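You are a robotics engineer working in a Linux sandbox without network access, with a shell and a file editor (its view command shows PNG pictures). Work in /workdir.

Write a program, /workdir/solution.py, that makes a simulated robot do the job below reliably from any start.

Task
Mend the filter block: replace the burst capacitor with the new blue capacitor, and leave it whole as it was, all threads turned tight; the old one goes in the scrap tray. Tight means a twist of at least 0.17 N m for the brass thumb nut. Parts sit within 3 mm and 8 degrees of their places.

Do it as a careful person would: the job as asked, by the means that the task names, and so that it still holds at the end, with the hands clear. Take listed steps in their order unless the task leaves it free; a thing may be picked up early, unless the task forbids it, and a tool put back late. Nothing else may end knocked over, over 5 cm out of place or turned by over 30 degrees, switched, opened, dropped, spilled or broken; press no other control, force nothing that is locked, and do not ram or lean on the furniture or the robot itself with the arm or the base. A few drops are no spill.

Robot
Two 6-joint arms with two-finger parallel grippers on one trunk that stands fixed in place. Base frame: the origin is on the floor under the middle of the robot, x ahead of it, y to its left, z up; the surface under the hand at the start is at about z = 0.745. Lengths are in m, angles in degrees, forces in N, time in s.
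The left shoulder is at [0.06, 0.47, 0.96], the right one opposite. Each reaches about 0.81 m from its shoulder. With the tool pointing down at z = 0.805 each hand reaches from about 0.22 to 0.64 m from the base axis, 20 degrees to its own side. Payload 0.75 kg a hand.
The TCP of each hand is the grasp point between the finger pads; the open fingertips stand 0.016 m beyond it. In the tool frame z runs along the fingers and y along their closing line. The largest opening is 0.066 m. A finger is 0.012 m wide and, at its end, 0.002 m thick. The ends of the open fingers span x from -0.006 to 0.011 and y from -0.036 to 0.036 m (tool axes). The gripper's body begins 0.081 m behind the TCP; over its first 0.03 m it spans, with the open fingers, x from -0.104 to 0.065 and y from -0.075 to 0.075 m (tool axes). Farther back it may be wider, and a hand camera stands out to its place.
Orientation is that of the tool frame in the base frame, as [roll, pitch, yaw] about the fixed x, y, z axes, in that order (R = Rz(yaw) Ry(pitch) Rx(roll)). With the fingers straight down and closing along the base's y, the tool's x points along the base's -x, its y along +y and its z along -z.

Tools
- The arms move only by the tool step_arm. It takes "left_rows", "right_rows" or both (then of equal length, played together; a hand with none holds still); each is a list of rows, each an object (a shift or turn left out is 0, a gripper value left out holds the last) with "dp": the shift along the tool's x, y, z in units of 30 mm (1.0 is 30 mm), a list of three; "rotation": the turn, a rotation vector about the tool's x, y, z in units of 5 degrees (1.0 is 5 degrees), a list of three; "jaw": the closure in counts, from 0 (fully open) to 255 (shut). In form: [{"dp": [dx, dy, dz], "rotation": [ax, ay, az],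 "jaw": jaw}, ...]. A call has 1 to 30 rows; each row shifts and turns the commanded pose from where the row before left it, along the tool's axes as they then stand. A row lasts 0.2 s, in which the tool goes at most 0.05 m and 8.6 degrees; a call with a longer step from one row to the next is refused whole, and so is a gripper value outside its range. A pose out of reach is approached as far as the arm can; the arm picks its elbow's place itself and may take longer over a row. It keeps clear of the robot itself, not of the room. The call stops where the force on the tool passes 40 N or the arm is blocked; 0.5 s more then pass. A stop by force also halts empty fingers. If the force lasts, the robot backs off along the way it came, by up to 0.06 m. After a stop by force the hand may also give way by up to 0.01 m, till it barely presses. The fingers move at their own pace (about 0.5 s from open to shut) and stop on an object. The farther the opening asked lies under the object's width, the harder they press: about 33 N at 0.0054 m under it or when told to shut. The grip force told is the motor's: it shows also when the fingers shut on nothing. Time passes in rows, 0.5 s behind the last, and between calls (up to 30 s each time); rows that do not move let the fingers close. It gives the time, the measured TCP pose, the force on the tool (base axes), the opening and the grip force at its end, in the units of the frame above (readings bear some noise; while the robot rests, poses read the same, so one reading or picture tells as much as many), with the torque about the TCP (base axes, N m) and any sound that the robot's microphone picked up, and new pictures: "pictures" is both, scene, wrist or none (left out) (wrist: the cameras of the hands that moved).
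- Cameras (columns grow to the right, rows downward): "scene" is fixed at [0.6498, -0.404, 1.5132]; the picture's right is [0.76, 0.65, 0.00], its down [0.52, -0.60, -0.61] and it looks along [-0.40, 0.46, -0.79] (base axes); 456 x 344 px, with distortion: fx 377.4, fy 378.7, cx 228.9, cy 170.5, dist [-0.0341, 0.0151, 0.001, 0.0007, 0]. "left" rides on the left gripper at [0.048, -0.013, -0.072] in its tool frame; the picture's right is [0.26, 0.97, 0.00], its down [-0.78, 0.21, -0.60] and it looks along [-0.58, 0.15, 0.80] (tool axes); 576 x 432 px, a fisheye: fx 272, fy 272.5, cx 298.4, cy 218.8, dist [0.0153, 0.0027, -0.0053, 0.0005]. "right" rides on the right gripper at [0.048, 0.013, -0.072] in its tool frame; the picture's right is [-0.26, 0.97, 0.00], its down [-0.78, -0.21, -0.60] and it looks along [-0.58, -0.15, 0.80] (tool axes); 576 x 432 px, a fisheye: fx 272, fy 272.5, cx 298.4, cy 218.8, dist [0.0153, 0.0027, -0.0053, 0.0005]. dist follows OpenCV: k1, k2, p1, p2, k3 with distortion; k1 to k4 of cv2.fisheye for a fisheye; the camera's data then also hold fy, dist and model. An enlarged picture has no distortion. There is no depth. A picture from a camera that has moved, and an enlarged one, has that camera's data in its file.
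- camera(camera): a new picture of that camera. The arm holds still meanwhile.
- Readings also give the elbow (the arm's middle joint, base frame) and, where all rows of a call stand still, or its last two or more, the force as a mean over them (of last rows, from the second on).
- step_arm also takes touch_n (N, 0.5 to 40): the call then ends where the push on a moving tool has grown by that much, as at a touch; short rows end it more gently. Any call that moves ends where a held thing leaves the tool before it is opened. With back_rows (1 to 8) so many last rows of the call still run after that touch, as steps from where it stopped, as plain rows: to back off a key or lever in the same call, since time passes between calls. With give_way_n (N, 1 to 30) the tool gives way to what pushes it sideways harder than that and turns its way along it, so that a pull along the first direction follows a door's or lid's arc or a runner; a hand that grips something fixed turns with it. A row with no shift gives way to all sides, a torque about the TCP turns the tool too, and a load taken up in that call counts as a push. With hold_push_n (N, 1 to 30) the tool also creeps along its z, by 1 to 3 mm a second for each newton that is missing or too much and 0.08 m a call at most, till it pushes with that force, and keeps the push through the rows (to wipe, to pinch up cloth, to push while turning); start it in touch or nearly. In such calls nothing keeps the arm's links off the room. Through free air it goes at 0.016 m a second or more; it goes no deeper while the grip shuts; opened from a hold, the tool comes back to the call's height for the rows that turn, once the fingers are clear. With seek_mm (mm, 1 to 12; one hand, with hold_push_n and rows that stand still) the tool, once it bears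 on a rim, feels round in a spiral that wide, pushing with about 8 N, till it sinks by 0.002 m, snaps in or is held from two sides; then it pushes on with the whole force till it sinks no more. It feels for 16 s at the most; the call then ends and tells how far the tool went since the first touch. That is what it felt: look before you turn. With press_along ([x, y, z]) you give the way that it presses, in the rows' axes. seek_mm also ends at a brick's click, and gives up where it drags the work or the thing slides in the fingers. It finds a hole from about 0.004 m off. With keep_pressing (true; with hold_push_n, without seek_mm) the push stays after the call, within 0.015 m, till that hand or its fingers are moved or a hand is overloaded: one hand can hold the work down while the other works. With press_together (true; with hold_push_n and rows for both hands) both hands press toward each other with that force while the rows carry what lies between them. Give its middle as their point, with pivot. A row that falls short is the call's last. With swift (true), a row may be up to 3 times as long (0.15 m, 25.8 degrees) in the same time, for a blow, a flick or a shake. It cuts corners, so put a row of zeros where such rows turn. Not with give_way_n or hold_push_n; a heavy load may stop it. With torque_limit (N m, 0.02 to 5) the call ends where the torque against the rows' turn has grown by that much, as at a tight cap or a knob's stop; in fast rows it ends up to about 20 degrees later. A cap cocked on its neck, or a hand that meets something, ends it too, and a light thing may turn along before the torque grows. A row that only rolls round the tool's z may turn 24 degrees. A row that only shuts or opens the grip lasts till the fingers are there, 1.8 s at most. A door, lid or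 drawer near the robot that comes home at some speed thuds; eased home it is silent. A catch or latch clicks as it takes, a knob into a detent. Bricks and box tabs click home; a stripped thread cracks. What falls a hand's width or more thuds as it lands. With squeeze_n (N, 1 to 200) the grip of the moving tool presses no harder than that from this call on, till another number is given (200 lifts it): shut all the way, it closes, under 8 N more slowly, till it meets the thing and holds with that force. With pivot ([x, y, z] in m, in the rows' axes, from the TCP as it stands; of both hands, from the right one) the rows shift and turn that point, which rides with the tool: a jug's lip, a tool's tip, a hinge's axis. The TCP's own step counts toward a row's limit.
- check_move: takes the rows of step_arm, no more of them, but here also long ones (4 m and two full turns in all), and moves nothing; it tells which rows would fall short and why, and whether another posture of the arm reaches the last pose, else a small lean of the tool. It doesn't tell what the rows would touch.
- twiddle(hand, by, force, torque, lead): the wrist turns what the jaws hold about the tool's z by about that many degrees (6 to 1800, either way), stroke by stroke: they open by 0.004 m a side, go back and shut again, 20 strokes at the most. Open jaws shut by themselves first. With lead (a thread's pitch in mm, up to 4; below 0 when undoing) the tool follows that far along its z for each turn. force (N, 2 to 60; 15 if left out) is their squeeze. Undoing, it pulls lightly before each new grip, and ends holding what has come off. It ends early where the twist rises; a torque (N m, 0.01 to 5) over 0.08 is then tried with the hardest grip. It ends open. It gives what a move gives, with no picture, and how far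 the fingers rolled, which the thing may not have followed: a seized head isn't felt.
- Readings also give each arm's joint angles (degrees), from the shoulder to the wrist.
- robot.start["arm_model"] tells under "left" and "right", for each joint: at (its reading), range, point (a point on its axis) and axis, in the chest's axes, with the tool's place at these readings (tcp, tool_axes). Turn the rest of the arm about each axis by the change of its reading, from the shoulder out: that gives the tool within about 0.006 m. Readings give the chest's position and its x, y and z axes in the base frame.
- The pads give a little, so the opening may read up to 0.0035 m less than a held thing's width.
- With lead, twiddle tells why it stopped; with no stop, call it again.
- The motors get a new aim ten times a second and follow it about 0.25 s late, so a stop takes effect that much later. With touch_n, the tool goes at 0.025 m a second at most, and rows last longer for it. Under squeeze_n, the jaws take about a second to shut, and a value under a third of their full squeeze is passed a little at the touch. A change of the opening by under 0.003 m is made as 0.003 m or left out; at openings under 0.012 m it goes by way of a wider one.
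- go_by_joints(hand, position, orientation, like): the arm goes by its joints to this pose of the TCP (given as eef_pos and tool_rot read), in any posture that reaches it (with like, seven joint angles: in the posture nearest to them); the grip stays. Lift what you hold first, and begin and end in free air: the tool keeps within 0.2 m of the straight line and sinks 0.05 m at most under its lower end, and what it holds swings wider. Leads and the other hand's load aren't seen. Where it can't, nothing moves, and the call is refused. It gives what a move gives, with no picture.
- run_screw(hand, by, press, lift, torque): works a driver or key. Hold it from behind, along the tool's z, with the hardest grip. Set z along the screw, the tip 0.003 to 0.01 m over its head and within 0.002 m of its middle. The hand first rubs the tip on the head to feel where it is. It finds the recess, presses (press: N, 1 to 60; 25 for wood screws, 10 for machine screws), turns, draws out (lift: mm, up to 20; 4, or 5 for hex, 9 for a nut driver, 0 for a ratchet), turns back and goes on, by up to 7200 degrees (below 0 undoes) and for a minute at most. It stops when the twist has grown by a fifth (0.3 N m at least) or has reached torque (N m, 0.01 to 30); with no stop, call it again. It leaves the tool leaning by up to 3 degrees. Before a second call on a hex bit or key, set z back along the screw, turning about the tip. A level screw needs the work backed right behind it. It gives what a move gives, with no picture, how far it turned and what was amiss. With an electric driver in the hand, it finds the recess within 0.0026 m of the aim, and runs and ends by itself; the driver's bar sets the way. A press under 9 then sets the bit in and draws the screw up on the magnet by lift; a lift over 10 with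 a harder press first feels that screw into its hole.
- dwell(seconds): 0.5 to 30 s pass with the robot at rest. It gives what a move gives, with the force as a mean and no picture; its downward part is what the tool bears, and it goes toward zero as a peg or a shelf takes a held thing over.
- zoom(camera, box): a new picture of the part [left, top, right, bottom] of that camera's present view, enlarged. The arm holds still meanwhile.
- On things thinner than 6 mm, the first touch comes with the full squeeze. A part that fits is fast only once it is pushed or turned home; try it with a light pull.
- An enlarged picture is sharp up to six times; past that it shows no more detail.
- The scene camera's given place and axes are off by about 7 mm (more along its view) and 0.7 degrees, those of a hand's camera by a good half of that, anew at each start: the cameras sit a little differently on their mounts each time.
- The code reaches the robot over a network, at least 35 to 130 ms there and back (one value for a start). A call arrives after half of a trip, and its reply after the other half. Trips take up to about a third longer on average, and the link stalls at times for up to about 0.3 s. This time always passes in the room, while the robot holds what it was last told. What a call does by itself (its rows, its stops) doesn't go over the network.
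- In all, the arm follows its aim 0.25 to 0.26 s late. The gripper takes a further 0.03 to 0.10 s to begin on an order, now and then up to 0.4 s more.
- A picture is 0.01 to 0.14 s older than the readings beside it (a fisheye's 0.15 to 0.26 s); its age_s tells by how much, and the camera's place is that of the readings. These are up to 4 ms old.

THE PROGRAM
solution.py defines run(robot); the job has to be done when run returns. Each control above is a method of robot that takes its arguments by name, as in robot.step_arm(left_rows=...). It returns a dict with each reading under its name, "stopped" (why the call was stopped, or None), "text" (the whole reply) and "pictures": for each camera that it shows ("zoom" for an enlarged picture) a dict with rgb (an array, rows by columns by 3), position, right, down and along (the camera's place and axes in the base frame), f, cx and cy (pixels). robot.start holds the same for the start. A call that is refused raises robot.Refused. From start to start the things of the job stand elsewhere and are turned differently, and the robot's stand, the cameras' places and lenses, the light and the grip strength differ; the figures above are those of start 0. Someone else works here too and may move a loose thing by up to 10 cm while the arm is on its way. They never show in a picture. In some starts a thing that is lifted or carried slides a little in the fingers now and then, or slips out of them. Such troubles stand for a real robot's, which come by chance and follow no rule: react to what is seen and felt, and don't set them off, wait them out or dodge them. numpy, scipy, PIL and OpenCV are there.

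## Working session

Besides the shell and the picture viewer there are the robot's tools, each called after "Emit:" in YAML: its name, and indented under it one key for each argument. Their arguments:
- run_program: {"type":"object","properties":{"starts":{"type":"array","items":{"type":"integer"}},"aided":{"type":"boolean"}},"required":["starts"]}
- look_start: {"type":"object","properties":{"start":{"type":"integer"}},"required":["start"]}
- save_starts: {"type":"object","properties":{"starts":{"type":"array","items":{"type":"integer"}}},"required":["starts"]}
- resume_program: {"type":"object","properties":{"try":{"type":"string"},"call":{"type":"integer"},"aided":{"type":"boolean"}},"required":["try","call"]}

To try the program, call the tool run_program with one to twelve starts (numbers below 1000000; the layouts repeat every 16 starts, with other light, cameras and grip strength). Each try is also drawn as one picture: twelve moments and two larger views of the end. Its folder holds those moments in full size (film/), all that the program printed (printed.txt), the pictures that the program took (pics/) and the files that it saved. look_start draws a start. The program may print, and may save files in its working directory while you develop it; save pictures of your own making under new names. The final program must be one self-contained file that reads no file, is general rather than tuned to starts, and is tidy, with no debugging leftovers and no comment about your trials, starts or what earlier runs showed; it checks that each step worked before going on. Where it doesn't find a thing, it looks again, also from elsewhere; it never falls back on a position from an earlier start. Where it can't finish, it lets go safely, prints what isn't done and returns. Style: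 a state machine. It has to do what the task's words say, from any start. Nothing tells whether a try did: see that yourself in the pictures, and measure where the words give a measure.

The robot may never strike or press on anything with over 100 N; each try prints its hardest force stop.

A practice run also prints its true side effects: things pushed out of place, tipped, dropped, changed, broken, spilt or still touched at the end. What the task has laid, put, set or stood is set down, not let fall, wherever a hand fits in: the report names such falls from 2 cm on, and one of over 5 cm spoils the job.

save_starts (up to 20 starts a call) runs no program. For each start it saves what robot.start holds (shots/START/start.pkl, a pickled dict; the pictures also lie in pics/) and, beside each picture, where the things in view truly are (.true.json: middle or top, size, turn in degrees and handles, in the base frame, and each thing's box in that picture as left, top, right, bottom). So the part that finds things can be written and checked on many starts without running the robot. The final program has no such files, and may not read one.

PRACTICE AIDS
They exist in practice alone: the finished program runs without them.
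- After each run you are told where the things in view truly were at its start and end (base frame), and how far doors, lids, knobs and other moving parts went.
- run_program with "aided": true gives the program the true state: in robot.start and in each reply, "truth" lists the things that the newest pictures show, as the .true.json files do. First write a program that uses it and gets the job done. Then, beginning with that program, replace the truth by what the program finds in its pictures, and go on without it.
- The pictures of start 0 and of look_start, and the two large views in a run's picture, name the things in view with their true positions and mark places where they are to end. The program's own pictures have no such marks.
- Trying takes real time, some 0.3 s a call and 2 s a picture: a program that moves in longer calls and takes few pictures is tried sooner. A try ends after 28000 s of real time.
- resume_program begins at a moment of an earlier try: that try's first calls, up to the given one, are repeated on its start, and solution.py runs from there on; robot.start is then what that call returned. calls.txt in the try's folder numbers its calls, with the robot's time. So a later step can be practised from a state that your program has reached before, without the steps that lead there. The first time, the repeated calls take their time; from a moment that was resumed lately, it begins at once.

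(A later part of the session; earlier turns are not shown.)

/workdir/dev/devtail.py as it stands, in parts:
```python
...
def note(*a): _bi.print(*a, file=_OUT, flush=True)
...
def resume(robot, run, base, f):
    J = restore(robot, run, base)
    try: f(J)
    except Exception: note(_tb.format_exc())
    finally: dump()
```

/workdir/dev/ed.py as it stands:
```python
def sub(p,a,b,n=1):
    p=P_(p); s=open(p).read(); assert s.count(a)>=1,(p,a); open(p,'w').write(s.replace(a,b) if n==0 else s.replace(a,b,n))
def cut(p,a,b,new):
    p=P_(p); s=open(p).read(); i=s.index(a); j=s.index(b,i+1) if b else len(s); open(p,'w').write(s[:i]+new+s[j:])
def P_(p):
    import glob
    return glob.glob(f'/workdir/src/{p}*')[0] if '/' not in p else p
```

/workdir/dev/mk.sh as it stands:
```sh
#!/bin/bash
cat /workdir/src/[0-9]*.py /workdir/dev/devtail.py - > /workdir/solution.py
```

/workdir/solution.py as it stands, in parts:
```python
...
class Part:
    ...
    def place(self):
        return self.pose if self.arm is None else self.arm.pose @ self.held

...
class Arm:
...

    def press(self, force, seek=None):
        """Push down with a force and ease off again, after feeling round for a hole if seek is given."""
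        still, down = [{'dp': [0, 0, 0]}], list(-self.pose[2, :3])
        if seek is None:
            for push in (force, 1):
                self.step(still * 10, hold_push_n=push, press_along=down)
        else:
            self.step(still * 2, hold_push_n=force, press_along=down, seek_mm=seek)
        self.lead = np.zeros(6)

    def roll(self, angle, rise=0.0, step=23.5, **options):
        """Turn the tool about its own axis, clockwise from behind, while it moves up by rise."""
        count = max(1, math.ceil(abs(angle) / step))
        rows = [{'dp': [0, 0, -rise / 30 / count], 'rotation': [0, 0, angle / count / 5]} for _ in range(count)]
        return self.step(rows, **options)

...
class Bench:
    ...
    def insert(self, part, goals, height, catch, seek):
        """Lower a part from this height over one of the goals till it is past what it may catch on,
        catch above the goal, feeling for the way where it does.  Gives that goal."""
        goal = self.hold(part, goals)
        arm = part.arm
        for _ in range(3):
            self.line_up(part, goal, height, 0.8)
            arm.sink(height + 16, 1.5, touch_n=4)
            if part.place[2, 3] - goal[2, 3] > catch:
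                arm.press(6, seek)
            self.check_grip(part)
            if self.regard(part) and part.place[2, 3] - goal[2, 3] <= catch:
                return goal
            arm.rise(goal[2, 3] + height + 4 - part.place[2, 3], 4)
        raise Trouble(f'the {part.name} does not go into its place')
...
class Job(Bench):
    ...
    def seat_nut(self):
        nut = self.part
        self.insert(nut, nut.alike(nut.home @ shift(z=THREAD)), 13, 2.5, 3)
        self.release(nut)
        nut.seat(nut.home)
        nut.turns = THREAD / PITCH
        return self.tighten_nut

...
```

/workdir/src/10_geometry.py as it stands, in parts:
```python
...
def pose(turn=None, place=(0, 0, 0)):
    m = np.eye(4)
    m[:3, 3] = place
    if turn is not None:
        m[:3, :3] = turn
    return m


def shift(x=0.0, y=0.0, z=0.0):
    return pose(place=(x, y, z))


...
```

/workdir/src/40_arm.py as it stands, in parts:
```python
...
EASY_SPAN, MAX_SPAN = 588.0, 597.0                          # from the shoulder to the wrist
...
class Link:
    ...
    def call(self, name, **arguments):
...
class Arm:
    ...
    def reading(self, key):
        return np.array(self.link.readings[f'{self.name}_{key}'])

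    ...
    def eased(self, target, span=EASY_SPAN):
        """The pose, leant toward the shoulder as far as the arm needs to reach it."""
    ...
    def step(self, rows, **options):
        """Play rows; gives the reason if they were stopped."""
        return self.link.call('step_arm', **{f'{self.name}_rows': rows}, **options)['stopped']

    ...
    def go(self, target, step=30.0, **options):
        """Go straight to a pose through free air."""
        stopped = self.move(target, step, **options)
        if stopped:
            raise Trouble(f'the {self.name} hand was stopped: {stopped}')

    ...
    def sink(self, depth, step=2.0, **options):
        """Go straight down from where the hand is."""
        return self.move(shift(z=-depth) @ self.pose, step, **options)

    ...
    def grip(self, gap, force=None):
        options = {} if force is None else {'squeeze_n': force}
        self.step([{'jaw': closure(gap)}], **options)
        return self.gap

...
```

Emit:
resume_program:
  try: "032_start17"
  call: 321
  aided: true

```text
start 17: the program ran to its end; ended at 572 s after 5 calls; force stops 0; side effects: ht nut1 is still touched; picture: runs/033_start17/film.png
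truly, at the start (base frame, m): grey filter cover middle [0.475, 0.13, 0.8], turned -90.0 degrees; blue capacitor middle [0.514, 0.366, 0.768], turned -54.0 degrees; brass thumb nut middle [0.475, 0.194, 0.823], turned -90.0 degrees; brass thumb nut middle [0.475, 0.066, 0.823], turned -90.0 degrees; scrap tray top [0.498, -0.095, 0.761], turned -90.0 degrees; scrap tray middle [0.498, -0.095, 0.769], turned -90.0 degrees; filter block middle [0.503, 0.13, 0.793], turned -90.0 degrees; filter board middle [0.488, 0.13, 0.761], turned -90.0 degrees; speaker plug middle [0.628, -0.07, 0.752], turned -177.0 degrees; dummy load middle [0.708, 0.01, 0.781], turned -90.0 degrees; speaker lead middle [0.674, -0.215, 0.748]
truly, at the end (base frame, m): grey filter cover middle [0.474, 0.127, 0.8], turned -90.0 degrees; blue capacitor middle [0.474, 0.128, 0.797], turned -90.0 degrees; brass thumb nut middle [0.473, 0.192, 0.823], turned 107.0 degrees; brass thumb nut middle [0.474, 0.064, 0.829], turned 174.0 degrees; burst capacitor middle [0.477, -0.081, 0.772], turned -150.0 degrees; scrap tray top [0.498, -0.096, 0.761], turned -90.0 degrees; filter block middle [0.502, 0.128, 0.793], turned -90.0 degrees; filter board middle [0.487, 0.128, 0.761], turned -90.0 degrees; scrap tray middle [0.498, -0.096, 0.769], turned -90.0 degrees; speaker plug middle [0.628, -0.07, 0.752], turned -177.0 degrees; dummy load middle [0.708, 0.01, 0.781], turned -90.0 degrees; amplifier plug middle [0.805, 0.122, 0.793], turned -90.0 degrees; speaker lead middle [0.674, -0.215, 0.748]; spare preamp valve middle [0.685, 0.345, 0.798], turned -90.0 degrees; bench outlet switch middle [0.809, 0.2, 0.784], turned to -12.0 degrees (shut -12.0, open 12.0); valve rack middle [0.665, 0.4, 0.756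], turned -90.0 degrees
truly, parts that move: test button slides from 0 (shut) to 2 (open) mm: -0 at the start, -0 to -0 on the way, -0 at the end; valve type knob turns from -50 (shut) to 100 (open) degrees: -0 at the start, -0 to -0 on the way, -0 at the end; bench outlet switch turns from -12 (shut) to 12 (open) degrees: -12 at the start, -12 to -12 on the way, -12 at the end
```

```bash
cd /workdir; grep -v "^left_\|^right_" runs/033_start17/trace.txt | cut -c1-250
```

```text
before [  0.55 -64.63  23.9 ] [10.6  1.   7.7]
  #326 t=567 l resume/ n=10 give_=1 p=[  0.4 -64.7  23.9] tilt=[1.3 0.7] j=14 sp=582 F=[9.9, 0.8, 5.5] tw=0.01 gap=22.0  
time: 567.0

  #327 t=570 l resume/ n=10 give_=1 hold_=1 p=[  0.2 -64.7  24. ] tilt=[1.3 0.7] j=14 sp=582 F=[2.7, 7.1, -2.3] tw=0.00 gap=22.0  
time: 569.6
l
  #328 t=571 l grip/ n=1  p=[ -6.5 -69.9  24.1] tilt=[0.6 0.4] j=13 sp=582 F=[2.8, 5.2, -0.2] tw=-0.02 gap=38.8  
  #329 t=572 l exp/ n=3  p=[ -6.5 -69.9  24.1] tilt=[0.6 0.4] j=13 sp=582 F=[2.3, 5.2, -0.1] tw=0.01 gap=38.8  
```

```bash
cd /workdir; dev/mk.sh <<'EOF'
def exp(J):
    arm = J.arms[0]; arm.lead = np.zeros(6)
    still = [{'dp':[0,0,0]}]
    J.link.call('dwell', seconds=0.5); note('before', arm.pose[:3,3], arm.reading('ft_force'))
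    arm.sink(8, 1, touch_n=0.5)
    arm.step(still*3)
    arm.grip(38)
    arm.step(still*3)
    arm.go(arm.eased(arm.pose @ shift(z=-24), MAX_SPAN), 6)
def run(robot): resume(robot, '032_start17', 324, exp)
EOF
```

```text
(no output)
```

Emit:
resume_program:
  try: "032_start17"
  call: 321
  aided: true

```text
start 17: the program ran to its end; ended at 570 s after 6 calls; force stops 0; side effects: none; picture: runs/034_start17/film.png
truly, at the start (base frame, m): grey filter cover middle [0.475, 0.13, 0.8], turned -90.0 degrees; blue capacitor middle [0.514, 0.366, 0.768], turned -54.0 degrees; brass thumb nut middle [0.475, 0.194, 0.823], turned -90.0 degrees; brass thumb nut middle [0.475, 0.066, 0.823], turned -90.0 degrees; scrap tray top [0.498, -0.095, 0.761], turned -90.0 degrees; scrap tray middle [0.498, -0.095, 0.769], turned -90.0 degrees; filter block middle [0.503, 0.13, 0.793], turned -90.0 degrees; filter board middle [0.488, 0.13, 0.761], turned -90.0 degrees; speaker plug middle [0.628, -0.07, 0.752], turned -177.0 degrees; dummy load middle [0.708, 0.01, 0.781], turned -90.0 degrees; speaker lead middle [0.674, -0.215, 0.748]
truly, at the end (base frame, m): grey filter cover middle [0.474, 0.127, 0.8], turned -90.0 degrees; brass thumb nut middle [0.474, 0.192, 0.823], turned 107.0 degrees; brass thumb nut middle [0.474, 0.064, 0.829], turned 173.0 degrees; burst capacitor middle [0.477, -0.081, 0.772], turned -150.0 degrees; scrap tray top [0.498, -0.096, 0.761], turned -90.0 degrees; filter block middle [0.502, 0.128, 0.793], turned -90.0 degrees; filter board middle [0.487, 0.129, 0.761], turned -90.0 degrees; scrap tray middle [0.498, -0.096, 0.769], turned -90.0 degrees; speaker plug middle [0.628, -0.07, 0.752], turned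 -177.0 degrees; dummy load middle [0.708, 0.01, 0.781], turned -90.0 degrees; blackened fuse middle [0.637, 0.315, 0.779], turned -90.0 degrees; amplifier plug middle [0.805, 0.122, 0.793], turned -90.0 degrees; glass fuse middle [0.637, 0.36, 0.779], turned -90.0 degrees; spare preamp valve middle [0.685, 0.345, 0.798], turned -90.0 degrees; speaker lead middle [0.674, -0.215, 0.748]; bench outlet switch middle [0.809, 0.2, 0.784], turned to -12.0 degrees (shut -12.0, open 12.0)
truly, parts that move: bench outlet switch turns from -12 (shut) to 12 (open) degrees: -12 at the start, -12 to -12 on the way, -12 at the end
```

```bash
cd /workdir; grep -v "^left_\|^right_" runs/034_start17/trace.txt | cut -c1-200
```

```text
before [  0.55 -64.63  23.9 ] [10.6  1.   7.7]
  #326 t=565 l play/ n=8 touch=0.5 p=[  0.6 -64.4  23.9] tilt=[1.1 0.8] j=13 sp=583 F=[1.0, -2.6, -0.1] tw=-0.06 gap=22.0 stopped in row 1  
  #327 t=566 l exp/ n=3  p=[  0.6 -64.5  23.9] tilt=[1.1 0.8] j=13 sp=583 F=[0.9, -0.8, 0.3] tw=-0.00 gap=22.0  
  #328 t=568 l grip/ n=1  p=[  0.6 -64.5  23.9] tilt=[1.1 0.7] j=13 sp=583 F=[1.1, -0.6, -1.3] tw=-0.01 gap=38.1  
  #329 t=569 l exp/ n=3  p=[  0.6 -64.4  23.9] tilt=[1.1 0.8] j=13 sp=583 F=[1.6, -2.5, 0.9] tw=-0.00 gap=38.1  
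  #330 t=570 l play/ n=4  p=[ -1.6 -63.1  42.1] tilt=[0.6 1.4] j=14 sp=586 F=[-0.1, 0.5, -2.1] tw=-0.03 gap=38.1  
```

```bash
cd /workdir; python3 - <<'EOF'
exec(open('/workdir/dev/ed.py').read())
cut('40',"    def press(self, force, seek=None):","    def roll(",'''    def press(self, force, seek=None):
        """Push down with a force, feeling round for a hole if seek is given, and go slack again."""
        options = {} if seek is None else {'seek_mm': seek}
        self.step([{'dp': [0, 0, 0]}] * (2 if seek else 10), hold_push_n=force, press_along=list(-self.pose[2, :3]),
                  **options)
        self.lead = np.zeros(6)
        self.sink(8, 1, touch_n=0.5)        # a stop puts the aim back to where the hand is

''')
sub('50',"""            if part.place[2, 3] - goal[2, 3] > catch:
                arm.press(6, seek)
""","""            for width in (None, seek):
                if part.place[2, 3] - goal[2, 3] > catch:
                    arm.press(5, width)
""")
sub('60',"13, 2.5, 3)","13, 3.2, 3)")
EOF
dev/mk.sh </dev/null; python3 -c "import ast;ast.parse(open('/workdir/solution.py').read())"
```

```text
(no output)
```

Emit:
run_program:
  starts: [18,21,22,23,24,26,27,29,30,31,33,49]
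  aided: true

```text
start 18: the program ran to its end; ended at 154 s after 94 calls; force stops 0; side effects: none; picture: runs/035_start18/film.png
truly, at the start (base frame, m): grey filter cover middle [0.375, 0.03, 0.8], turned -90.0 degrees; blue capacitor middle [0.387, 0.226, 0.768], turned -55.0 degrees; brass thumb nut middle [0.375, 0.094, 0.823], turned -90.0 degrees; brass thumb nut middle [0.375, -0.034, 0.823], turned -90.0 degrees; scrap tray top [0.398, -0.195, 0.761], turned -90.0 degrees; filter block middle [0.403, 0.03, 0.793], turned -90.0 degrees; scrap tray middle [0.398, -0.195, 0.769], turned -90.0 degrees; filter board middle [0.388, 0.03, 0.761], turned -90.0 degrees; speaker plug middle [0.528, -0.17, 0.752], turned -177.0 degrees; dummy load middle [0.607, -0.09, 0.781], turned -90.0 degrees; spare preamp valve middle [0.585, 0.245, 0.798], turned -90.0 degrees; spare rectifier valve middle [0.58, 0.36, 0.815], turned -90.0 degrees; amplifier plug middle [0.705, 0.022, 0.793], turned -90.0 degrees; speaker lead middle [0.574, -0.315, 0.748]; valve rack middle [0.565, 0.3, 0.756], turned -90.0 degrees
truly, at the end (base frame, m): grey filter cover middle [0.375, 0.03, 0.8], turned -90.0 degrees; blue capacitor middle [0.387, 0.225, 0.768], turned -55.0 degrees; brass thumb nut middle [0.375, 0.094, 0.823], turned -90.0 degrees; brass thumb nut middle [0.375, -0.034, 0.823], turned -90.0 degrees; scrap tray top [0.398, -0.195, 0.761], turned -90.0 degrees; scrap tray middle [0.398, -0.195, 0.769], turned -90.0 degrees; glass fuse middle [0.537, 0.26, 0.779], turned -90.0 degrees; valve rack middle [0.565, 0.3, 0.756], turned -90.0 degrees; speaker lead middle [0.574, -0.315, 0.748]; speaker plug middle [0.528, -0.17, 0.752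], turned -177.0 degrees; filter block middle [0.403, 0.03, 0.793], turned -90.0 degrees; filter board middle [0.388, 0.03, 0.761], turned -90.0 degrees; rectifier retainer middle [0.623, -0.638, 0.857], turned to -0.0 degrees (shut 0.0, open 14.0); amplifier cord middle [0.661, -0.328, 0.768]
truly, parts that move: test button slides from 0 (shut) to 2 (open) mm: -0 at the start, -0 to -0 on the way, -0 at the end; valve type knob turns from -50 (shut) to 100 (open) degrees: -0 at the start, -0 to -0 on the way, -0 at the end; bench outlet switch turns from -12 (shut) to 12 (open) degrees: -12 at the start, -12 to -12 on the way, -12 at the end; rectifier retainer turns from 0 (shut) to 14 (open) degrees: -0 at the start, -0 to -0 on the way, -0 at the end
undo_nut: the fingers met something beside the left nut
undo_nut: the fingers met something beside the left nut
undo_nut: the fingers met something beside the left nut
undo_nut: the fingers met something beside the left nut
undo_nut: the fingers met something beside the left nut
undo_nut: the fingers met something beside the left nut
Not done: the burst capacitor is not in the scrap tray
Not done: the new capacitor is not in its clips

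start 21: the program ran to its end; ended at 623 s after 355 calls; force stops 0; side effects: none; picture: runs/035_start21/film.png
truly, at the start (base frame, m): grey filter cover middle [0.375, 0.13, 0.8], turned -90.0 degrees; blue capacitor middle [0.339, 0.267, 0.768], turned 44.0 degrees; brass thumb nut middle [0.375, 0.194, 0.823], turned -90.0 degrees; brass thumb nut middle [0.375, 0.066, 0.823], turned -90.0 degrees; scrap tray top [0.398, -0.095, 0.761], turned -90.0 degrees; scrap tray middle [0.398, -0.095, 0.769], turned -90.0 degrees; filter block middle [0.403, 0.13, 0.793], turned -90.0 degrees; filter board middle [0.388, 0.13, 0.761], turned -90.0 degrees; speaker plug middle [0.528, -0.07, 0.752], turned -177.0 degrees; dummy load middle [0.608, 0.01, 0.781], turned -90.0 degrees; speaker lead middle [0.574, -0.215, 0.748]; spare preamp valve middle [0.585, 0.345, 0.798], turned -90.0 degrees; spare rectifier valve middle [0.58, 0.46, 0.815], turned -90.0 degrees; valve rack middle [0.565, 0.4, 0.756], turned -90.0 degrees; spare power valve middle [0.58, 0.52, 0.817], turned -90.0 degrees; amplifier plug middle [0.705, 0.122, 0.793], turned -90.0 degrees
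truly, at the end (base frame, m): grey filter cover middle [0.374, 0.13, 0.8], turned -90.0 degrees; brass thumb nut middle [0.374, 0.195, 0.823], turned 160.0 degrees; brass thumb nut middle [0.374, 0.067, 0.823], turned 125.0 degrees; burst capacitor middle [0.371, -0.078, 0.772], turned -150.0 degrees; scrap tray top [0.398, -0.095, 0.761], turned -90.0 degrees; filter block middle [0.402, 0.131, 0.793], turned -90.0 degrees; spare rectifier valve middle [0.58, 0.46, 0.815], turned -90.0 degrees; filter board middle [0.388, 0.13, 0.761], turned -90.0 degrees; valve rack middle [0.565, 0.4, 0.756], turned -90.0 degrees; spare power valve middle [0.58, 0.52, 0.817], turned -90.0 degrees; scrap tray middle [0.398, -0.095, 0.769], turned -90.0 degrees; rectifier retainer middle [0.623, -0.537, 0.857], turned to -0.0 degrees (shut 0.0, open 14.0); speaker lead middle [0.574, -0.215, 0.748]; fuse cap middle [0.594, -0.65, 0.896], turned -91.0 degrees; rectifier valve middle [0.637, -0.547, 0.833], turned -91.0 degrees; left power valve retainer middle [0.622, -0.604, 0.857], turned to -0.0 degrees (shut 0.0, open 14.0)
truly, parts that move: test button slides from 0 (shut) to 2 (open) mm: -0 at the start, -0 to -0 on the way, -0 at the end; valve type knob turns from -50 (shut) to 100 (open) degrees: -0 at the start, -0 to -0 on the way, -0 at the end; bench outlet switch turns from -12 (shut) to 12 (open) degrees: -12 at the start, -12 to -12 on the way, -12 at the end; amplifier power switch turns from -18 (shut) to 18 (open) degrees: -18 at the start, -18 to -18 on the way, -18 at the end; rectifier retainer turns from 0 (shut) to 14 (open) degrees: -0 at the start, -0 to -0 on the way, -0 at the end; left power valve retainer turns from 0 (shut) to 14 (open) degrees: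 -0 at the start, -0 to -0 on the way, -0 at the end

start 22: the program ran to its end; ended at 716 s after 392 calls; force stops 0; side effects: none; picture: runs/035_start22/film.png
truly, at the start (base frame, m): grey filter cover middle [0.425, 0.03, 0.8], turned -90.0 degrees; blue capacitor middle [0.35, 0.137, 0.768], turned -171.0 degrees; brass thumb nut middle [0.425, 0.094, 0.823], turned -90.0 degrees; brass thumb nut middle [0.425, -0.034, 0.823], turned -90.0 degrees; scrap tray top [0.448, -0.195, 0.761], turned -90.0 degrees; scrap tray middle [0.448, -0.195, 0.769], turned -90.0 degrees; filter block middle [0.453, 0.03, 0.793], turned -90.0 degrees; filter board middle [0.438, 0.03, 0.761], turned -90.0 degrees; speaker plug middle [0.578, -0.17, 0.752], turned -177.0 degrees; dummy load middle [0.657, -0.09, 0.781], turned -90.0 degrees; speaker lead middle [0.624, -0.315, 0.748]; spare preamp valve middle [0.635, 0.245, 0.798], turned -90.0 degrees; amplifier cord middle [0.711, -0.328, 0.768]; valve rack middle [0.615, 0.3, 0.756], turned -90.0 degrees; spare rectifier valve middle [0.63, 0.36, 0.815], turned -90.0 degrees; amplifier plug middle [0.755, 0.022, 0.793], turned -90.0 degrees
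truly, at the end (base frame, m): grey filter cover middle [0.424, 0.028, 0.8], turned -90.0 degrees; brass thumb nut middle [0.424, 0.093, 0.823], turned 124.0 degrees; brass thumb nut middle [0.424, -0.035, 0.823], turned 17.0 degrees; burst capacitor middle [0.47, -0.208, 0.772], turned -60.0 degrees; scrap tray top [0.448, -0.195, 0.761], turned -90.0 degrees; scrap tray middle [0.448, -0.195, 0.769], turned -90.0 degrees; spare power valve middle [0.63, 0.42, 0.817], turned -90.0 degrees; spare rectifier valve middle [0.63, 0.36, 0.815], turned -90.0 degrees; glass fuse middle [0.587, 0.26, 0.779], turned -90.0 degrees; blackened fuse middle [0.587, 0.215, 0.779], turned -90.0 degrees; valve rack middle [0.615, 0.3, 0.756], turned -90.0 degrees; speaker lead middle [0.624, -0.315, 0.748]; speaker plug middle [0.578, -0.17, 0.752], turned -177.0 degrees; spare preamp valve middle [0.635, 0.245, 0.798], turned -90.0 degrees
truly, parts that move: test button slides from 0 (shut) to 2 (open) mm: -0 at the start, -0 to -0 on the way, -0 at the end; bench outlet switch turns from -12 (shut) to 12 (open) degrees: -12 at the start, -12 to -12 on the way, -12 at the end; valve type knob turns from -50 (shut) to 100 (open) degrees: -0 at the start, -0 to -0 on the way, -0 at the end
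undo_nut: the right nut does not turn

start 23: the program ran to its end; ended at 756 s after 435 calls; force stops 0; side effects: none; picture: runs/035_start23/film.png
truly, at the start (base frame, m): grey filter cover middle [0.375, -0.02, 0.8], turned -90.0 degrees; blue capacitor middle [0.356, 0.11, 0.768], turned 76.0 degrees; brass thumb nut middle [0.375, 0.044, 0.823], turned -90.0 degrees; brass thumb nut middle [0.375, -0.084, 0.823], turned -90.0 degrees; scrap tray top [0.398, -0.245, 0.761], turned -90.0 degrees; filter block middle [0.403, -0.02, 0.793], turned -90.0 degrees; filter board middle [0.388, -0.02, 0.761], turned -90.0 degrees; spare preamp valve middle [0.585, 0.195, 0.798], turned -90.0 degrees; scrap tray middle [0.398, -0.245, 0.769], turned -90.0 degrees; spare rectifier valve middle [0.58, 0.31, 0.815], turned -90.0 degrees; valve rack middle [0.565, 0.25, 0.756], turned -90.0 degrees; speaker plug middle [0.528, -0.22, 0.752], turned -177.0 degrees; test button middle [0.717, 0.155, 0.822], slid to -0.0 (shut 0.0, open 0.002); dummy load middle [0.607, -0.14, 0.781], turned -90.0 degrees; bench outlet switch middle [0.709, 0.05, 0.784], turned to -12.0 degrees (shut -12.0, open 12.0); amplifier plug middle [0.705, -0.028, 0.793], turned -90.0 degrees
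truly, at the end (base frame, m): grey filter cover middle [0.374, -0.022, 0.8], turned -90.0 degrees; brass thumb nut middle [0.374, 0.043, 0.823], turned 126.0 degrees; brass thumb nut middle [0.374, -0.085, 0.823], turned 97.0 degrees; burst capacitor middle [0.422, -0.262, 0.772], turned -60.0 degrees; scrap tray top [0.398, -0.245, 0.761], turned -90.0 degrees; scrap tray middle [0.398, -0.245, 0.769], turned -90.0 degrees; spare rectifier valve middle [0.58, 0.31, 0.815], turned -90.0 degrees; glass fuse middle [0.537, 0.21, 0.779], turned -90.0 degrees; speaker lead middle [0.574, -0.365, 0.748]; speaker plug middle [0.528, -0.22, 0.752], turned -177.0 degrees; valve rack middle [0.565, 0.25, 0.756], turned -90.0 degrees; blackened fuse middle [0.537, 0.165, 0.779], turned -90.0 degrees; spare preamp valve middle [0.585, 0.195, 0.798], turned -90.0 degrees; amplifier cord middle [0.661, -0.378, 0.768]; paint brush middle [0.57, 0.64, 0.753], turned -82.0 degrees; filter block middle [0.402, -0.021, 0.793], turned -90.0 degrees
truly, parts that move: test button slides from 0 (shut) to 2 (open) mm: -0 at the start, -0 to -0 on the way, -0 at the end; bench outlet switch turns from -12 (shut) to 12 (open) degrees: -12 at the start, -12 to -12 on the way, -12 at the end; valve type knob turns from -50 (shut) to 100 (open) degrees: -0 at the start, -0 to -0 on the way, -0 at the end
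seat_cover: the right camera cannot make out the block
seat_cover: the right camera cannot make out the block

start 24: the program ran to its end; ended at 681 s after 387 calls; force stops 0; side effects: none; picture: runs/035_start24/film.png
truly, at the start (base frame, m): grey filter cover middle [0.375, 0.03, 0.8], turned -90.0 degrees; blue capacitor middle [0.293, 0.071, 0.768], turned -38.0 degrees; brass thumb nut middle [0.375, 0.094, 0.823], turned -90.0 degrees; brass thumb nut middle [0.375, -0.034, 0.823], turned -90.0 degrees; scrap tray top [0.398, -0.195, 0.761], turned -90.0 degrees; scrap tray middle [0.398, -0.195, 0.769], turned -90.0 degrees; speaker plug middle [0.528, -0.17, 0.752], turned -177.0 degrees; filter block middle [0.403, 0.03, 0.793], turned -90.0 degrees; filter board middle [0.388, 0.03, 0.761], turned -90.0 degrees; blackened fuse middle [0.537, 0.215, 0.779], turned -90.0 degrees; dummy load middle [0.607, -0.09, 0.781], turned -90.0 degrees; glass fuse middle [0.537, 0.26, 0.779], turned -90.0 degrees; spare preamp valve middle [0.585, 0.245, 0.798], turned -90.0 degrees; speaker lead middle [0.574, -0.315, 0.748]; spare rectifier valve middle [0.58, 0.36, 0.815], turned -90.0 degrees; valve rack middle [0.565, 0.3, 0.756], turned -90.0 degrees
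truly, at the end (base frame, m): grey filter cover middle [0.375, 0.029, 0.8], turned -90.0 degrees; brass thumb nut middle [0.374, 0.093, 0.823], turned 69.0 degrees; brass thumb nut middle [0.374, -0.035, 0.823], turned 158.0 degrees; burst capacitor middle [0.418, -0.208, 0.772], turned -60.0 degrees; scrap tray top [0.398, -0.195, 0.761], turned -90.0 degrees; scrap tray middle [0.398, -0.195, 0.769], turned -90.0 degrees; spare rectifier valve middle [0.58, 0.36, 0.815], turned -90.0 degrees; spare power valve middle [0.58, 0.42, 0.817], turned -90.0 degrees; glass fuse middle [0.537, 0.26, 0.779], turned -90.0 degrees; blackened fuse middle [0.537, 0.215, 0.779], turned -90.0 degrees; valve rack middle [0.565, 0.3, 0.756], turned -90.0 degrees; speaker lead middle [0.574, -0.315, 0.748]; spare preamp valve middle [0.585, 0.245, 0.798], turned -90.0 degrees; speaker plug middle [0.528, -0.17, 0.752], turned -177.0 degrees; glass beaker middle [0.63, 0.505, 0.8], turned -90.0 degrees; filter block middle [0.402, 0.029, 0.793], turned -90.0 degrees
truly, parts that move: test button slides from 0 (shut) to 2 (open) mm: -0 at the start, -0 to -0 on the way, -0 at the end; valve type knob turns from -50 (shut) to 100 (open) degrees: -0 at the start, -0 to -0 on the way, -0 at the end; bench outlet switch turns from -12 (shut) to 12 (open) degrees: -12 at the start, -12 to -12 on the way, -12 at the end

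start 26: the program ran to its end; ended at 284 s after 149 calls; force stops 0; side effects: none; picture: runs/035_start26/film.png
truly, at the start (base frame, m): grey filter cover middle [0.425, 0.13, 0.8], turned -90.0 degrees; blue capacitor middle [0.411, 0.294, 0.768], turned -63.0 degrees; brass thumb nut middle [0.425, 0.194, 0.823], turned -90.0 degrees; brass thumb nut middle [0.425, 0.066, 0.823], turned -90.0 degrees; scrap tray top [0.448, -0.095, 0.761], turned -90.0 degrees; scrap tray middle [0.448, -0.095, 0.769], turned -90.0 degrees; filter block middle [0.453, 0.13, 0.793], turned -90.0 degrees; filter board middle [0.438, 0.13, 0.761], turned -90.0 degrees; speaker plug middle [0.578, -0.07, 0.752], turned -177.0 degrees; spare rectifier valve middle [0.63, 0.46, 0.815], turned -90.0 degrees; spare preamp valve middle [0.635, 0.345, 0.798], turned -90.0 degrees; dummy load middle [0.658, 0.01, 0.781], turned -90.0 degrees; valve rack middle [0.615, 0.4, 0.756], turned -90.0 degrees; spare power valve middle [0.63, 0.52, 0.817], turned -90.0 degrees; speaker lead middle [0.624, -0.215, 0.748]; valve type knob middle [0.761, 0.42, 0.829], turned to -0.0 degrees (shut -50.0, open 100.0)
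truly, at the end (base frame, m): grey filter cover middle [0.429, 0.372, 0.775], turned -1.0 degrees; blue capacitor middle [0.424, 0.168, 0.797], turned -90.0 degrees; blue capacitor middle [0.411, 0.294, 0.768], turned -63.0 degrees; blue capacitor middle [0.424, 0.092, 0.797], turned -90.0 degrees; brass thumb nut middle [0.343, 0.278, 0.762], turned 172.0 degrees; brass thumb nut middle [0.346, 0.11, 0.762], turned 174.0 degrees; burst capacitor middle [0.527, 0.295, 0.768], turned -1.0 degrees; scrap tray top [0.448, -0.095, 0.761], turned -90.0 degrees; blackened fuse middle [0.587, 0.315, 0.779], turned -90.0 degrees; filter block middle [0.452, 0.13, 0.793], turned -90.0 degrees; filter board middle [0.438, 0.13, 0.761], turned -90.0 degrees; scrap tray middle [0.448, -0.095, 0.769], turned -90.0 degrees; valve rack middle [0.615, 0.4, 0.756], turned -90.0 degrees; spare preamp valve middle [0.635, 0.345, 0.798], turned -90.0 degrees; rectifier retainer middle [0.673, -0.538, 0.857], turned to -0.0 degrees (shut 0.0, open 14.0); speaker lead middle [0.624, -0.215, 0.748]
truly, parts that move: valve type knob turns from -50 (shut) to 100 (open) degrees: -0 at the start, -0 to -0 on the way, -0 at the end; test button slides from 0 (shut) to 2 (open) mm: -0 at the start, -0 to -0 on the way, -0 at the end; bench outlet switch turns from -12 (shut) to 12 (open) degrees: -12 at the start, -12 to -12 on the way, -12 at the end; valve tester switch turns from -12 (shut) to 12 (open) degrees: -12 at the start, -12 to -12 on the way, -12 at the end; rectifier retainer turns from 0 (shut) to 14 (open) degrees: -0 at the start, -0 to -0 on the way, -0 at the end
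scrap_old: the left hand cannot reach its goal
scrap_old: the left hand cannot reach its goal
scrap_old: the left hand cannot reach its goal
scrap_old: the left hand cannot reach its goal
scrap_old: the left hand cannot reach its goal
scrap_old: the left hand cannot reach its goal
Not done: the burst capacitor is not in the scrap tray
Not done: the new capacitor is not in its clips
Not done: the cover is not on the block
Not done: the left nut is not tight
Not done: the right nut is not tight

start 27: the program ran to its end; ended at 674 s after 372 calls; force stops 0; side effects: none; picture: runs/035_start27/film.png
truly, at the start (base frame, m): grey filter cover middle [0.375, 0.08, 0.8], turned -90.0 degrees; blue capacitor middle [0.294, 0.128, 0.768], turned 177.0 degrees; brass thumb nut middle [0.375, 0.144, 0.823], turned -90.0 degrees; brass thumb nut middle [0.375, 0.016, 0.823], turned -90.0 degrees; scrap tray top [0.398, -0.145, 0.761], turned -90.0 degrees; scrap tray middle [0.398, -0.145, 0.769], turned -90.0 degrees; filter block middle [0.403, 0.08, 0.793], turned -90.0 degrees; filter board middle [0.388, 0.08, 0.761], turned -90.0 degrees; speaker plug middle [0.528, -0.12, 0.752], turned -177.0 degrees; spare preamp valve middle [0.585, 0.295, 0.798], turned -90.0 degrees; dummy load middle [0.608, -0.04, 0.781], turned -90.0 degrees; speaker lead middle [0.574, -0.265, 0.748]; spare rectifier valve middle [0.58, 0.41, 0.815], turned -90.0 degrees; valve rack middle [0.565, 0.35, 0.756], turned -90.0 degrees; test button middle [0.717, 0.255, 0.822], slid to -0.0 (shut 0.0, open 0.002); amplifier cord middle [0.661, -0.278, 0.768]
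truly, at the end (base frame, m): grey filter cover middle [0.375, 0.079, 0.8], turned -90.0 degrees; brass thumb nut middle [0.374, 0.144, 0.823], turned 159.0 degrees; brass thumb nut middle [0.374, 0.016, 0.823], turned 125.0 degrees; burst capacitor middle [0.371, -0.137, 0.772], turned 151.0 degrees; scrap tray top [0.398, -0.145, 0.761], turned -90.0 degrees; glass fuse middle [0.537, 0.31, 0.779], turned -90.0 degrees; scrap tray middle [0.398, -0.145, 0.769], turned -90.0 degrees; blackened fuse middle [0.537, 0.265, 0.779], turned -90.0 degrees; valve rack middle [0.565, 0.35, 0.756], turned -90.0 degrees; spare preamp valve middle [0.585, 0.295, 0.798], turned -90.0 degrees; speaker lead middle [0.574, -0.265, 0.748]; filter block middle [0.402, 0.08, 0.793], turned -90.0 degrees; filter board middle [0.388, 0.08, 0.761], turned -90.0 degrees; rectifier retainer middle [0.623, -0.587, 0.857], turned to -0.0 degrees (shut 0.0, open 14.0); speaker plug middle [0.528, -0.12, 0.752], turned -177.0 degrees; rectifier valve middle [0.637, -0.597, 0.833], turned -91.0 degrees
truly, parts that move: test button slides from 0 (shut) to 2 (open) mm: -0 at the start, -0 to -0 on the way, -0 at the end; bench outlet switch turns from -12 (shut) to 12 (open) degrees: -12 at the start, -12 to -12 on the way, -12 at the end; valve type knob turns from -50 (shut) to 100 (open) degrees: -0 at the start, -0 to -0 on the way, -0 at the end; rectifier retainer turns from 0 (shut) to 14 (open) degrees: -0 at the start, -0 to -0 on the way, -0 at the end
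put_aside: the left hand was stopped: stopped in row 6 (left hand): the held thing left the tool; the commanded pose is now the measured one

start 29: the program ran to its end; ended at 720 s after 396 calls; force stops 0; side effects: none; picture: runs/035_start29/film.png
truly, at the start (base frame, m): grey filter cover middle [0.425, 0.03, 0.8], turned -90.0 degrees; blue capacitor middle [0.347, 0.036, 0.768], turned -103.0 degrees; brass thumb nut middle [0.425, 0.094, 0.823], turned -90.0 degrees; brass thumb nut middle [0.425, -0.034, 0.823], turned -90.0 degrees; scrap tray top [0.448, -0.195, 0.761], turned -90.0 degrees; filter block middle [0.453, 0.03, 0.793], turned -90.0 degrees; filter board middle [0.438, 0.03, 0.761], turned -90.0 degrees; scrap tray middle [0.448, -0.195, 0.769], turned -90.0 degrees; spare preamp valve middle [0.635, 0.245, 0.798], turned -90.0 degrees; valve rack middle [0.615, 0.3, 0.756], turned -90.0 degrees; speaker plug middle [0.578, -0.17, 0.752], turned -177.0 degrees; spare rectifier valve middle [0.63, 0.36, 0.815], turned -90.0 degrees; spare power valve middle [0.63, 0.42, 0.817], turned -90.0 degrees; dummy load middle [0.657, -0.09, 0.781], turned -90.0 degrees; test button middle [0.767, 0.205, 0.822], slid to -0.0 (shut 0.0, open 0.002); bench outlet switch middle [0.759, 0.1, 0.784], turned to -12.0 degrees (shut -12.0, open 12.0)
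truly, at the end (base frame, m): grey filter cover middle [0.425, 0.028, 0.8], turned -90.0 degrees; brass thumb nut middle [0.424, 0.093, 0.823], turned 126.0 degrees; brass thumb nut middle [0.424, -0.035, 0.823], turned 83.0 degrees; burst capacitor middle [0.471, -0.208, 0.772], turned -59.0 degrees; scrap tray top [0.448, -0.195, 0.761], turned -90.0 degrees; scrap tray middle [0.448, -0.195, 0.769], turned -90.0 degrees; spare rectifier valve middle [0.63, 0.36, 0.815], turned -90.0 degrees; spare power valve middle [0.63, 0.42, 0.817], turned -90.0 degrees; valve rack middle [0.615, 0.3, 0.756], turned -90.0 degrees; spare preamp valve middle [0.635, 0.245, 0.798], turned -90.0 degrees; speaker lead middle [0.624, -0.315, 0.748]; speaker plug middle [0.578, -0.17, 0.752], turned -177.0 degrees; filter block middle [0.452, 0.029, 0.793], turned -90.0 degrees; filter board middle [0.438, 0.03, 0.761], turned -90.0 degrees; glass beaker middle [0.68, 0.505, 0.8], turned -90.0 degrees
truly, parts that move: test button slides from 0 (shut) to 2 (open) mm: -0 at the start, -0 to -0 on the way, -0 at the end; bench outlet switch turns from -12 (shut) to 12 (open) degrees: -12 at the start, -12 to -12 on the way, -12 at the end; valve type knob turns from -50 (shut) to 100 (open) degrees: -0 at the start, -0 to -0 on the way, -0 at the end

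start 30: the program ran to its end; ended at 700 s after 390 calls; force stops 0; side effects: none; picture: runs/035_start30/film.png
truly, at the start (base frame, m): grey filter cover middle [0.425, 0.03, 0.8], turned -90.0 degrees; blue capacitor middle [0.404, 0.181, 0.768], turned -11.0 degrees; brass thumb nut middle [0.425, 0.094, 0.823], turned -90.0 degrees; brass thumb nut middle [0.425, -0.034, 0.823], turned -90.0 degrees; scrap tray top [0.448, -0.195, 0.761], turned -90.0 degrees; scrap tray middle [0.448, -0.195, 0.769], turned -90.0 degrees; filter block middle [0.453, 0.03, 0.793], turned -90.0 degrees; filter board middle [0.438, 0.03, 0.761], turned -90.0 degrees; speaker plug middle [0.578, -0.17, 0.752], turned -177.0 degrees; dummy load middle [0.657, -0.09, 0.781], turned -90.0 degrees; spare preamp valve middle [0.635, 0.245, 0.798], turned -90.0 degrees; speaker lead middle [0.624, -0.315, 0.748]; spare rectifier valve middle [0.63, 0.36, 0.815], turned -90.0 degrees
truly, at the end (base frame, m): grey filter cover middle [0.422, 0.028, 0.8], turned -89.0 degrees; brass thumb nut middle [0.422, 0.091, 0.823], turned 128.0 degrees; brass thumb nut middle [0.423, -0.037, 0.823], turned 158.0 degrees; burst capacitor middle [0.476, -0.21, 0.772], turned -60.0 degrees; scrap tray top [0.447, -0.197, 0.761], turned -90.0 degrees; scrap tray middle [0.447, -0.197, 0.769], turned -90.0 degrees; spare power valve middle [0.63, 0.42, 0.817], turned -90.0 degrees; spare rectifier valve middle [0.63, 0.36, 0.815], turned -90.0 degrees; glass fuse middle [0.587, 0.26, 0.779], turned -90.0 degrees; blackened fuse middle [0.587, 0.215, 0.779], turned -90.0 degrees; valve rack middle [0.615, 0.3, 0.756], turned -90.0 degrees; speaker lead middle [0.624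, -0.315, 0.748]; spare preamp valve middle [0.635, 0.245, 0.798], turned -90.0 degrees; speaker plug middle [0.578, -0.17, 0.752], turned -177.0 degrees; glass beaker middle [0.68, 0.505, 0.8], turned -90.0 degrees; filter block middle [0.45, 0.027, 0.793], turned -90.0 degrees
truly, parts that move: test button slides from 0 (shut) to 2 (open) mm: -0 at the start, -0 to -0 on the way, -0 at the end; valve type knob turns from -50 (shut) to 100 (open) degrees: -0 at the start, -0 to -0 on the way, -0 at the end; bench outlet switch turns from -12 (shut) to 12 (open) degrees: -12 at the start, -12 to -12 on the way, -12 at the end

start 31: the program ran to its end; ended at 685 s after 402 calls; force stops 0; side effects: none; picture: runs/035_start31/film.png
truly, at the start (base frame, m): grey filter cover middle [0.325, 0.03, 0.8], turned -90.0 degrees; blue capacitor middle [0.399, 0.248, 0.768], turned -138.0 degrees; brass thumb nut middle [0.325, 0.094, 0.823], turned -90.0 degrees; brass thumb nut middle [0.325, -0.034, 0.823], turned -90.0 degrees; scrap tray top [0.348, -0.195, 0.761], turned -90.0 degrees; filter block middle [0.353, 0.03, 0.793], turned -90.0 degrees; scrap tray middle [0.348, -0.195, 0.769], turned -90.0 degrees; filter board middle [0.338, 0.03, 0.761], turned -90.0 degrees; speaker plug middle [0.478, -0.17, 0.752], turned -177.0 degrees; dummy load middle [0.557, -0.09, 0.781], turned -90.0 degrees; spare preamp valve middle [0.535, 0.245, 0.798], turned -90.0 degrees; spare rectifier valve middle [0.53, 0.36, 0.815], turned -90.0 degrees; valve rack middle [0.515, 0.3, 0.756], turned -90.0 degrees; amplifier plug middle [0.655, 0.022, 0.793], turned -90.0 degrees; speaker lead middle [0.524, -0.315, 0.748]; test button middle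 [0.667, 0.205, 0.822], slid to -0.0 (shut 0.0, open 0.002)
truly, at the end (base frame, m): grey filter cover middle [0.324, 0.029, 0.8], turned -90.0 degrees; brass thumb nut middle [0.324, 0.093, 0.823], turned 171.0 degrees; brass thumb nut middle [0.324, -0.035, 0.823], turned 152.0 degrees; burst capacitor middle [0.367, -0.207, 0.772], turned -60.0 degrees; scrap tray top [0.348, -0.195, 0.761], turned -90.0 degrees; spare rectifier valve middle [0.53, 0.36, 0.815], turned -90.0 degrees; spare power valve middle [0.53, 0.42, 0.817], turned -90.0 degrees; scrap tray middle [0.348, -0.195, 0.769], turned -90.0 degrees; valve rack middle [0.515, 0.3, 0.756], turned -90.0 degrees; speaker lead middle [0.524, -0.315, 0.748]; glass beaker middle [0.58, 0.505, 0.8], turned -90.0 degrees; speaker plug middle [0.478, -0.17, 0.752], turned -177.0 degrees; amplifier cord middle [0.611, -0.328, 0.768]; filter block middle [0.352, 0.029, 0.793], turned -90.0 degrees; filter board middle [0.338, 0.03, 0.761], turned -90.0 degrees; paint brush middle [0.52, 0.69, 0.753], turned -82.0 degrees
truly, parts that move: test button slides from 0 (shut) to 2 (open) mm: -0 at the start, -0 to -0 on the way, -0 at the end; valve type knob turns from -50 (shut) to 100 (open) degrees: -0 at the start, -0 to -0 on the way, -0 at the end; valve tester switch turns from -12 (shut) to 12 (open) degrees: -12 at the start, -12 to -12 on the way, -12 at the end; bench outlet switch turns from -12 (shut) to 12 (open) degrees: -12 at the start, -12 to -12 on the way, -12 at the end
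get_ready: the right camera cannot be set right
seat_nut: the left hand was stopped: stopped in row 4 (left hand): the held thing left the tool; the commanded pose is now the measured one

start 33: the program ran to its end; ended at 644 s after 361 calls; force stops 0; side effects: none; picture: runs/035_start33/film.png
truly, at the start (base frame, m): grey filter cover middle [0.475, 0.13, 0.8], turned -90.0 degrees; blue capacitor middle [0.514, 0.366, 0.768], turned -54.0 degrees; brass thumb nut middle [0.475, 0.194, 0.823], turned -90.0 degrees; brass thumb nut middle [0.475, 0.066, 0.823], turned -90.0 degrees; scrap tray top [0.498, -0.095, 0.761], turned -90.0 degrees; scrap tray middle [0.498, -0.095, 0.769], turned -90.0 degrees; spare rectifier valve middle [0.68, 0.46, 0.815], turned -90.0 degrees; blackened fuse middle [0.637, 0.315, 0.779], turned -90.0 degrees; spare power valve middle [0.68, 0.52, 0.817], turned -90.0 degrees; spare preamp valve middle [0.685, 0.345, 0.798], turned -90.0 degrees; valve rack middle [0.665, 0.4, 0.756], turned -90.0 degrees; filter block middle [0.503, 0.13, 0.793], turned -90.0 degrees; filter board middle [0.488, 0.13, 0.761], turned -90.0 degrees; speaker plug middle [0.628, -0.07, 0.752], turned -177.0 degrees; glass beaker middle [0.73, 0.605, 0.8], turned -90.0 degrees; valve type knob middle [0.811, 0.42, 0.829], turned to -0.0 degrees (shut -50.0, open 100.0)
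truly, at the end (base frame, m): grey filter cover middle [0.475, 0.13, 0.8], turned -90.0 degrees; brass thumb nut middle [0.474, 0.195, 0.823], turned 154.0 degrees; brass thumb nut middle [0.474, 0.067, 0.823], turned 52.0 degrees; burst capacitor middle [0.477, -0.078, 0.772], turned -150.0 degrees; scrap tray top [0.498, -0.095, 0.761], turned -90.0 degrees; filter block middle [0.502, 0.131, 0.793], turned -90.0 degrees; filter board middle [0.488, 0.13, 0.761], turned -90.0 degrees; blackened fuse middle [0.637, 0.315, 0.779], turned -90.0 degrees; scrap tray middle [0.498, -0.095, 0.769], turned -90.0 degrees; valve rack middle [0.665, 0.4, 0.756], turned -90.0 degrees; spare preamp valve middle [0.685, 0.345, 0.798], turned -90.0 degrees; spare power valve middle [0.68, 0.52, 0.817], turned -90.0 degrees
truly, parts that move: valve type knob turns from -50 (shut) to 100 (open) degrees: -0 at the start, -0 to -0 on the way, -0 at the end; valve tester switch turns from -12 (shut) to 12 (open) degrees: -12 at the start, -12 to -12 on the way, -12 at the end; test button slides from 0 (shut) to 2 (open) mm: -0 at the start, -0 to -0 on the way, -0 at the end; bench outlet switch turns from -12 (shut) to 12 (open) degrees: -12 at the start, -12 to -12 on the way, -12 at the end

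start 49: the program ran to its end; ended at 714 s after 417 calls; force stops 0; side effects: none; picture: runs/035_start49/film.png
truly, at the start (base frame, m): grey filter cover middle [0.475, 0.13, 0.8], turned -90.0 degrees; blue capacitor middle [0.514, 0.366, 0.768], turned -54.0 degrees; brass thumb nut middle [0.475, 0.194, 0.823], turned -90.0 degrees; brass thumb nut middle [0.475, 0.066, 0.823], turned -90.0 degrees; scrap tray top [0.498, -0.095, 0.761], turned -90.0 degrees; filter block middle [0.503, 0.13, 0.793], turned -90.0 degrees; filter board middle [0.488, 0.13, 0.761], turned -90.0 degrees; spare preamp valve middle [0.685, 0.345, 0.798], turned -90.0 degrees; spare rectifier valve middle [0.68, 0.46, 0.815], turned -90.0 degrees; valve rack middle [0.665, 0.4, 0.756], turned -90.0 degrees; scrap tray middle [0.498, -0.095, 0.769], turned -90.0 degrees; spare power valve middle [0.68, 0.52, 0.817], turned -90.0 degrees; test button middle [0.817, 0.305, 0.822], slid to -0.0 (shut 0.0, open 0.002); valve type knob middle [0.811, 0.42, 0.829], turned to -0.0 degrees (shut -50.0, open 100.0); bench outlet switch middle [0.809, 0.2, 0.784], turned to -12.0 degrees (shut -12.0, open 12.0)
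truly, at the end (base frame, m): grey filter cover middle [0.475, 0.13, 0.8], turned -90.0 degrees; brass thumb nut middle [0.474, 0.194, 0.823], turned 157.0 degrees; brass thumb nut middle [0.474, 0.066, 0.823], turned 60.0 degrees; burst capacitor middle [0.478, -0.081, 0.772], turned -150.0 degrees; scrap tray top [0.498, -0.095, 0.761], turned -90.0 degrees; filter block middle [0.502, 0.13, 0.793], turned -90.0 degrees; filter board middle [0.488, 0.13, 0.761], turned -90.0 degrees; scrap tray middle [0.498, -0.095, 0.769], turned -90.0 degrees; valve rack middle [0.665, 0.4, 0.756], turned -90.0 degrees; spare preamp valve middle [0.685, 0.345, 0.798], turned -90.0 degrees
truly, parts that move: test button slides from 0 (shut) to 2 (open) mm: -0 at the start, -0 to -0 on the way, -0 at the end; valve type knob turns from -50 (shut) to 100 (open) degrees: -0 at the start, -0 to -0 on the way, -0 at the end; bench outlet switch turns from -12 (shut) to 12 (open) degrees: -12 at the start, -12 to -12 on the way, -12 at the end; valve tester switch turns from -12 (shut) to 12 (open) degrees: -12 at the start, -12 to -12 on the way, -12 at the end
undo_nut: the right nut does not turn
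undo_nut: the right nut does not turn
```

```bash
cd /workdir
python3 dev/sum.py 035 | cut -c1-260 | sed 's/; the commanded.*//' | grep -v "^ *$"
```

```text
035_start18 t=154 real 196 cpu 3 gr0 un8 r18 un21 r32 un35 r46 un49 r62 un65 r74 un77 gu88 f91
   !! t=28 undo_nut: the fingers met something beside the left nut
   !! t=50 undo_nut: the fingers met something beside the left nut
   !! t=73 undo_nut: the fingers met something beside the left nut
   !! t=98 undo_nut: the fingers met something beside the left nut
   !! t=118 undo_nut: the fingers met something beside the left nut
   !! t=141 undo_nut: the fingers met something beside the left nut
   !! t=145 Not done: the burst capacitor is not in the scrap tray
   !! t=145 Not done: the new capacitor is not in its clips
035_start21 t=623 real 1013 cpu 34 gr0 un8 pa50 un58 pa97 pa105 i125 so128 ct147 sn151 sc185 sn215 tn237 sn282 tn305 f353
035_start22 t=716 real 1109 cpu 28 gr0 un8 pa47 un57 r111 un113 pa125 pa134 i154 so157 ct179 sn182 sc210 sn241 tn265 sn311 tn339 f389
   STOP@111 
   !! t=224 undo_nut: the right nut does not turn
   F24@168:lift seek@335(8s)
035_start23 t=756 real 1186 cpu 38 gr0 un8 pa44 un53 pa90 pa99 i120 so123 ct143 sn146 sc190 r223 sc224 r253 sc254 sn280 tn302 sn356 tn386 f432
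   F14@156:enclose seek@185(15s) seek@215(12s) 
   !! t=406 seat_cover: the right camera cannot make out the block
   !! t=443 seat_cover: the right camera cannot make out the block
   seek@382(12s)
035_start24 t=681 real 1148 cpu 35 gr0 un11 pa49 un58 pa104 pa113 i134 so137 ct157 sn160 sc185 sn217 tn242 sn296 tn332 f385
   lost:capacitor seek@209(9s) seek@328(15s)
035_start26 t=284 real 483 cpu 29 gr0 un8 pa47 un55 pa93 pa102 i120 so123 r132 so133 r133 so134 r134 so135 r135 so136 r136 so137 gu137 f146
   !! t=255 scrap_old: the left hand cannot reach its goal
   !! t=255 scrap_old: the left hand cannot reach its goal
   !! t=255 scrap_old: the left hand cannot reach its goal
   !! t=255 scrap_old: the left hand cannot reach its goal
   !! t=255 scrap_old: the left hand cannot reach its goal
   !! t=255 scrap_old: the left hand cannot reach its goal
   !! t=278 Not done: the burst capacitor is not in the scrap tray
   !! t=278 Not done: the new capacitor is not in its clips
   !! t=278 Not done: the cover is not on the block
   !! t=278 Not done: the left nut is not tight
   !! t=278 Not done: the right nut is not tight
035_start27 t=674 real 1051 cpu 43 gr0 un8 pa46 un55 pa96 r99 pa103 pa120 i138 so141 ct161 sn164 sc192 sn225 tn247 sn295 tn318 f370
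   STOP@99 
   !! t=207 put_aside: the left hand was stopped: stopped in row 6 (left hand): the held thing left the tool
   seek@217(4s)
035_start29 t=720 real 1190 cpu 40 gr0 un8 pa46 un55 pa101 pa110 i130 so133 ct163 sn166 sc206 sn238 tn265 sn312 tn341 f393
   lost:tray seek@230(8s) seek@261(10s)
035_start30 t=700 real 1118 cpu 33 gr0 un8 pa47 un56 pa96 pa105 i125 so128 ct157 sn160 sc187 sn220 tn254 sn300 tn331 f388
   F24@142:lift lost:tray seek@212(18s) seek@327(10s)
035_start31 t=685 real 1131 cpu 33 gr0 r14 gr15 un28 pa71 un80 pa122 pa131 i151 so155 ct181 sn184 sc214 sn242 r252 sn256 tn280 sn324 tn352 f399
   !! t=15 get_ready: the right camera cannot be set right
   STOP@252 
   !! t=420 seat_nut: the left hand was stopped: stopped in row 4 (left hand): the held thing left the tool
035_start33 t=644 real 1085 cpu 31 gr0 un8 pa47 un56 pa101 pa110 i128 so131 ct153 sn157 sc187 sn215 tn243 sn288 tn312 f358
   unseen:#185 seek@239(7s)
035_start49 t=714 real 1124 cpu 30 gr0 un11 pa51 un60 r115 un117 r127 un129 pa149 pa158 i177 so180 ct200 sn204 sc234 sn274 tn301 sn342 tn368 f415
   STOP@115 
   !! t=210 undo_nut: the right nut does not turn
   STOP@127 
   !! t=229 undo_nut: the right nut does not turn
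   unseen:#232 seek@266(9s) seek@364(7s)
```

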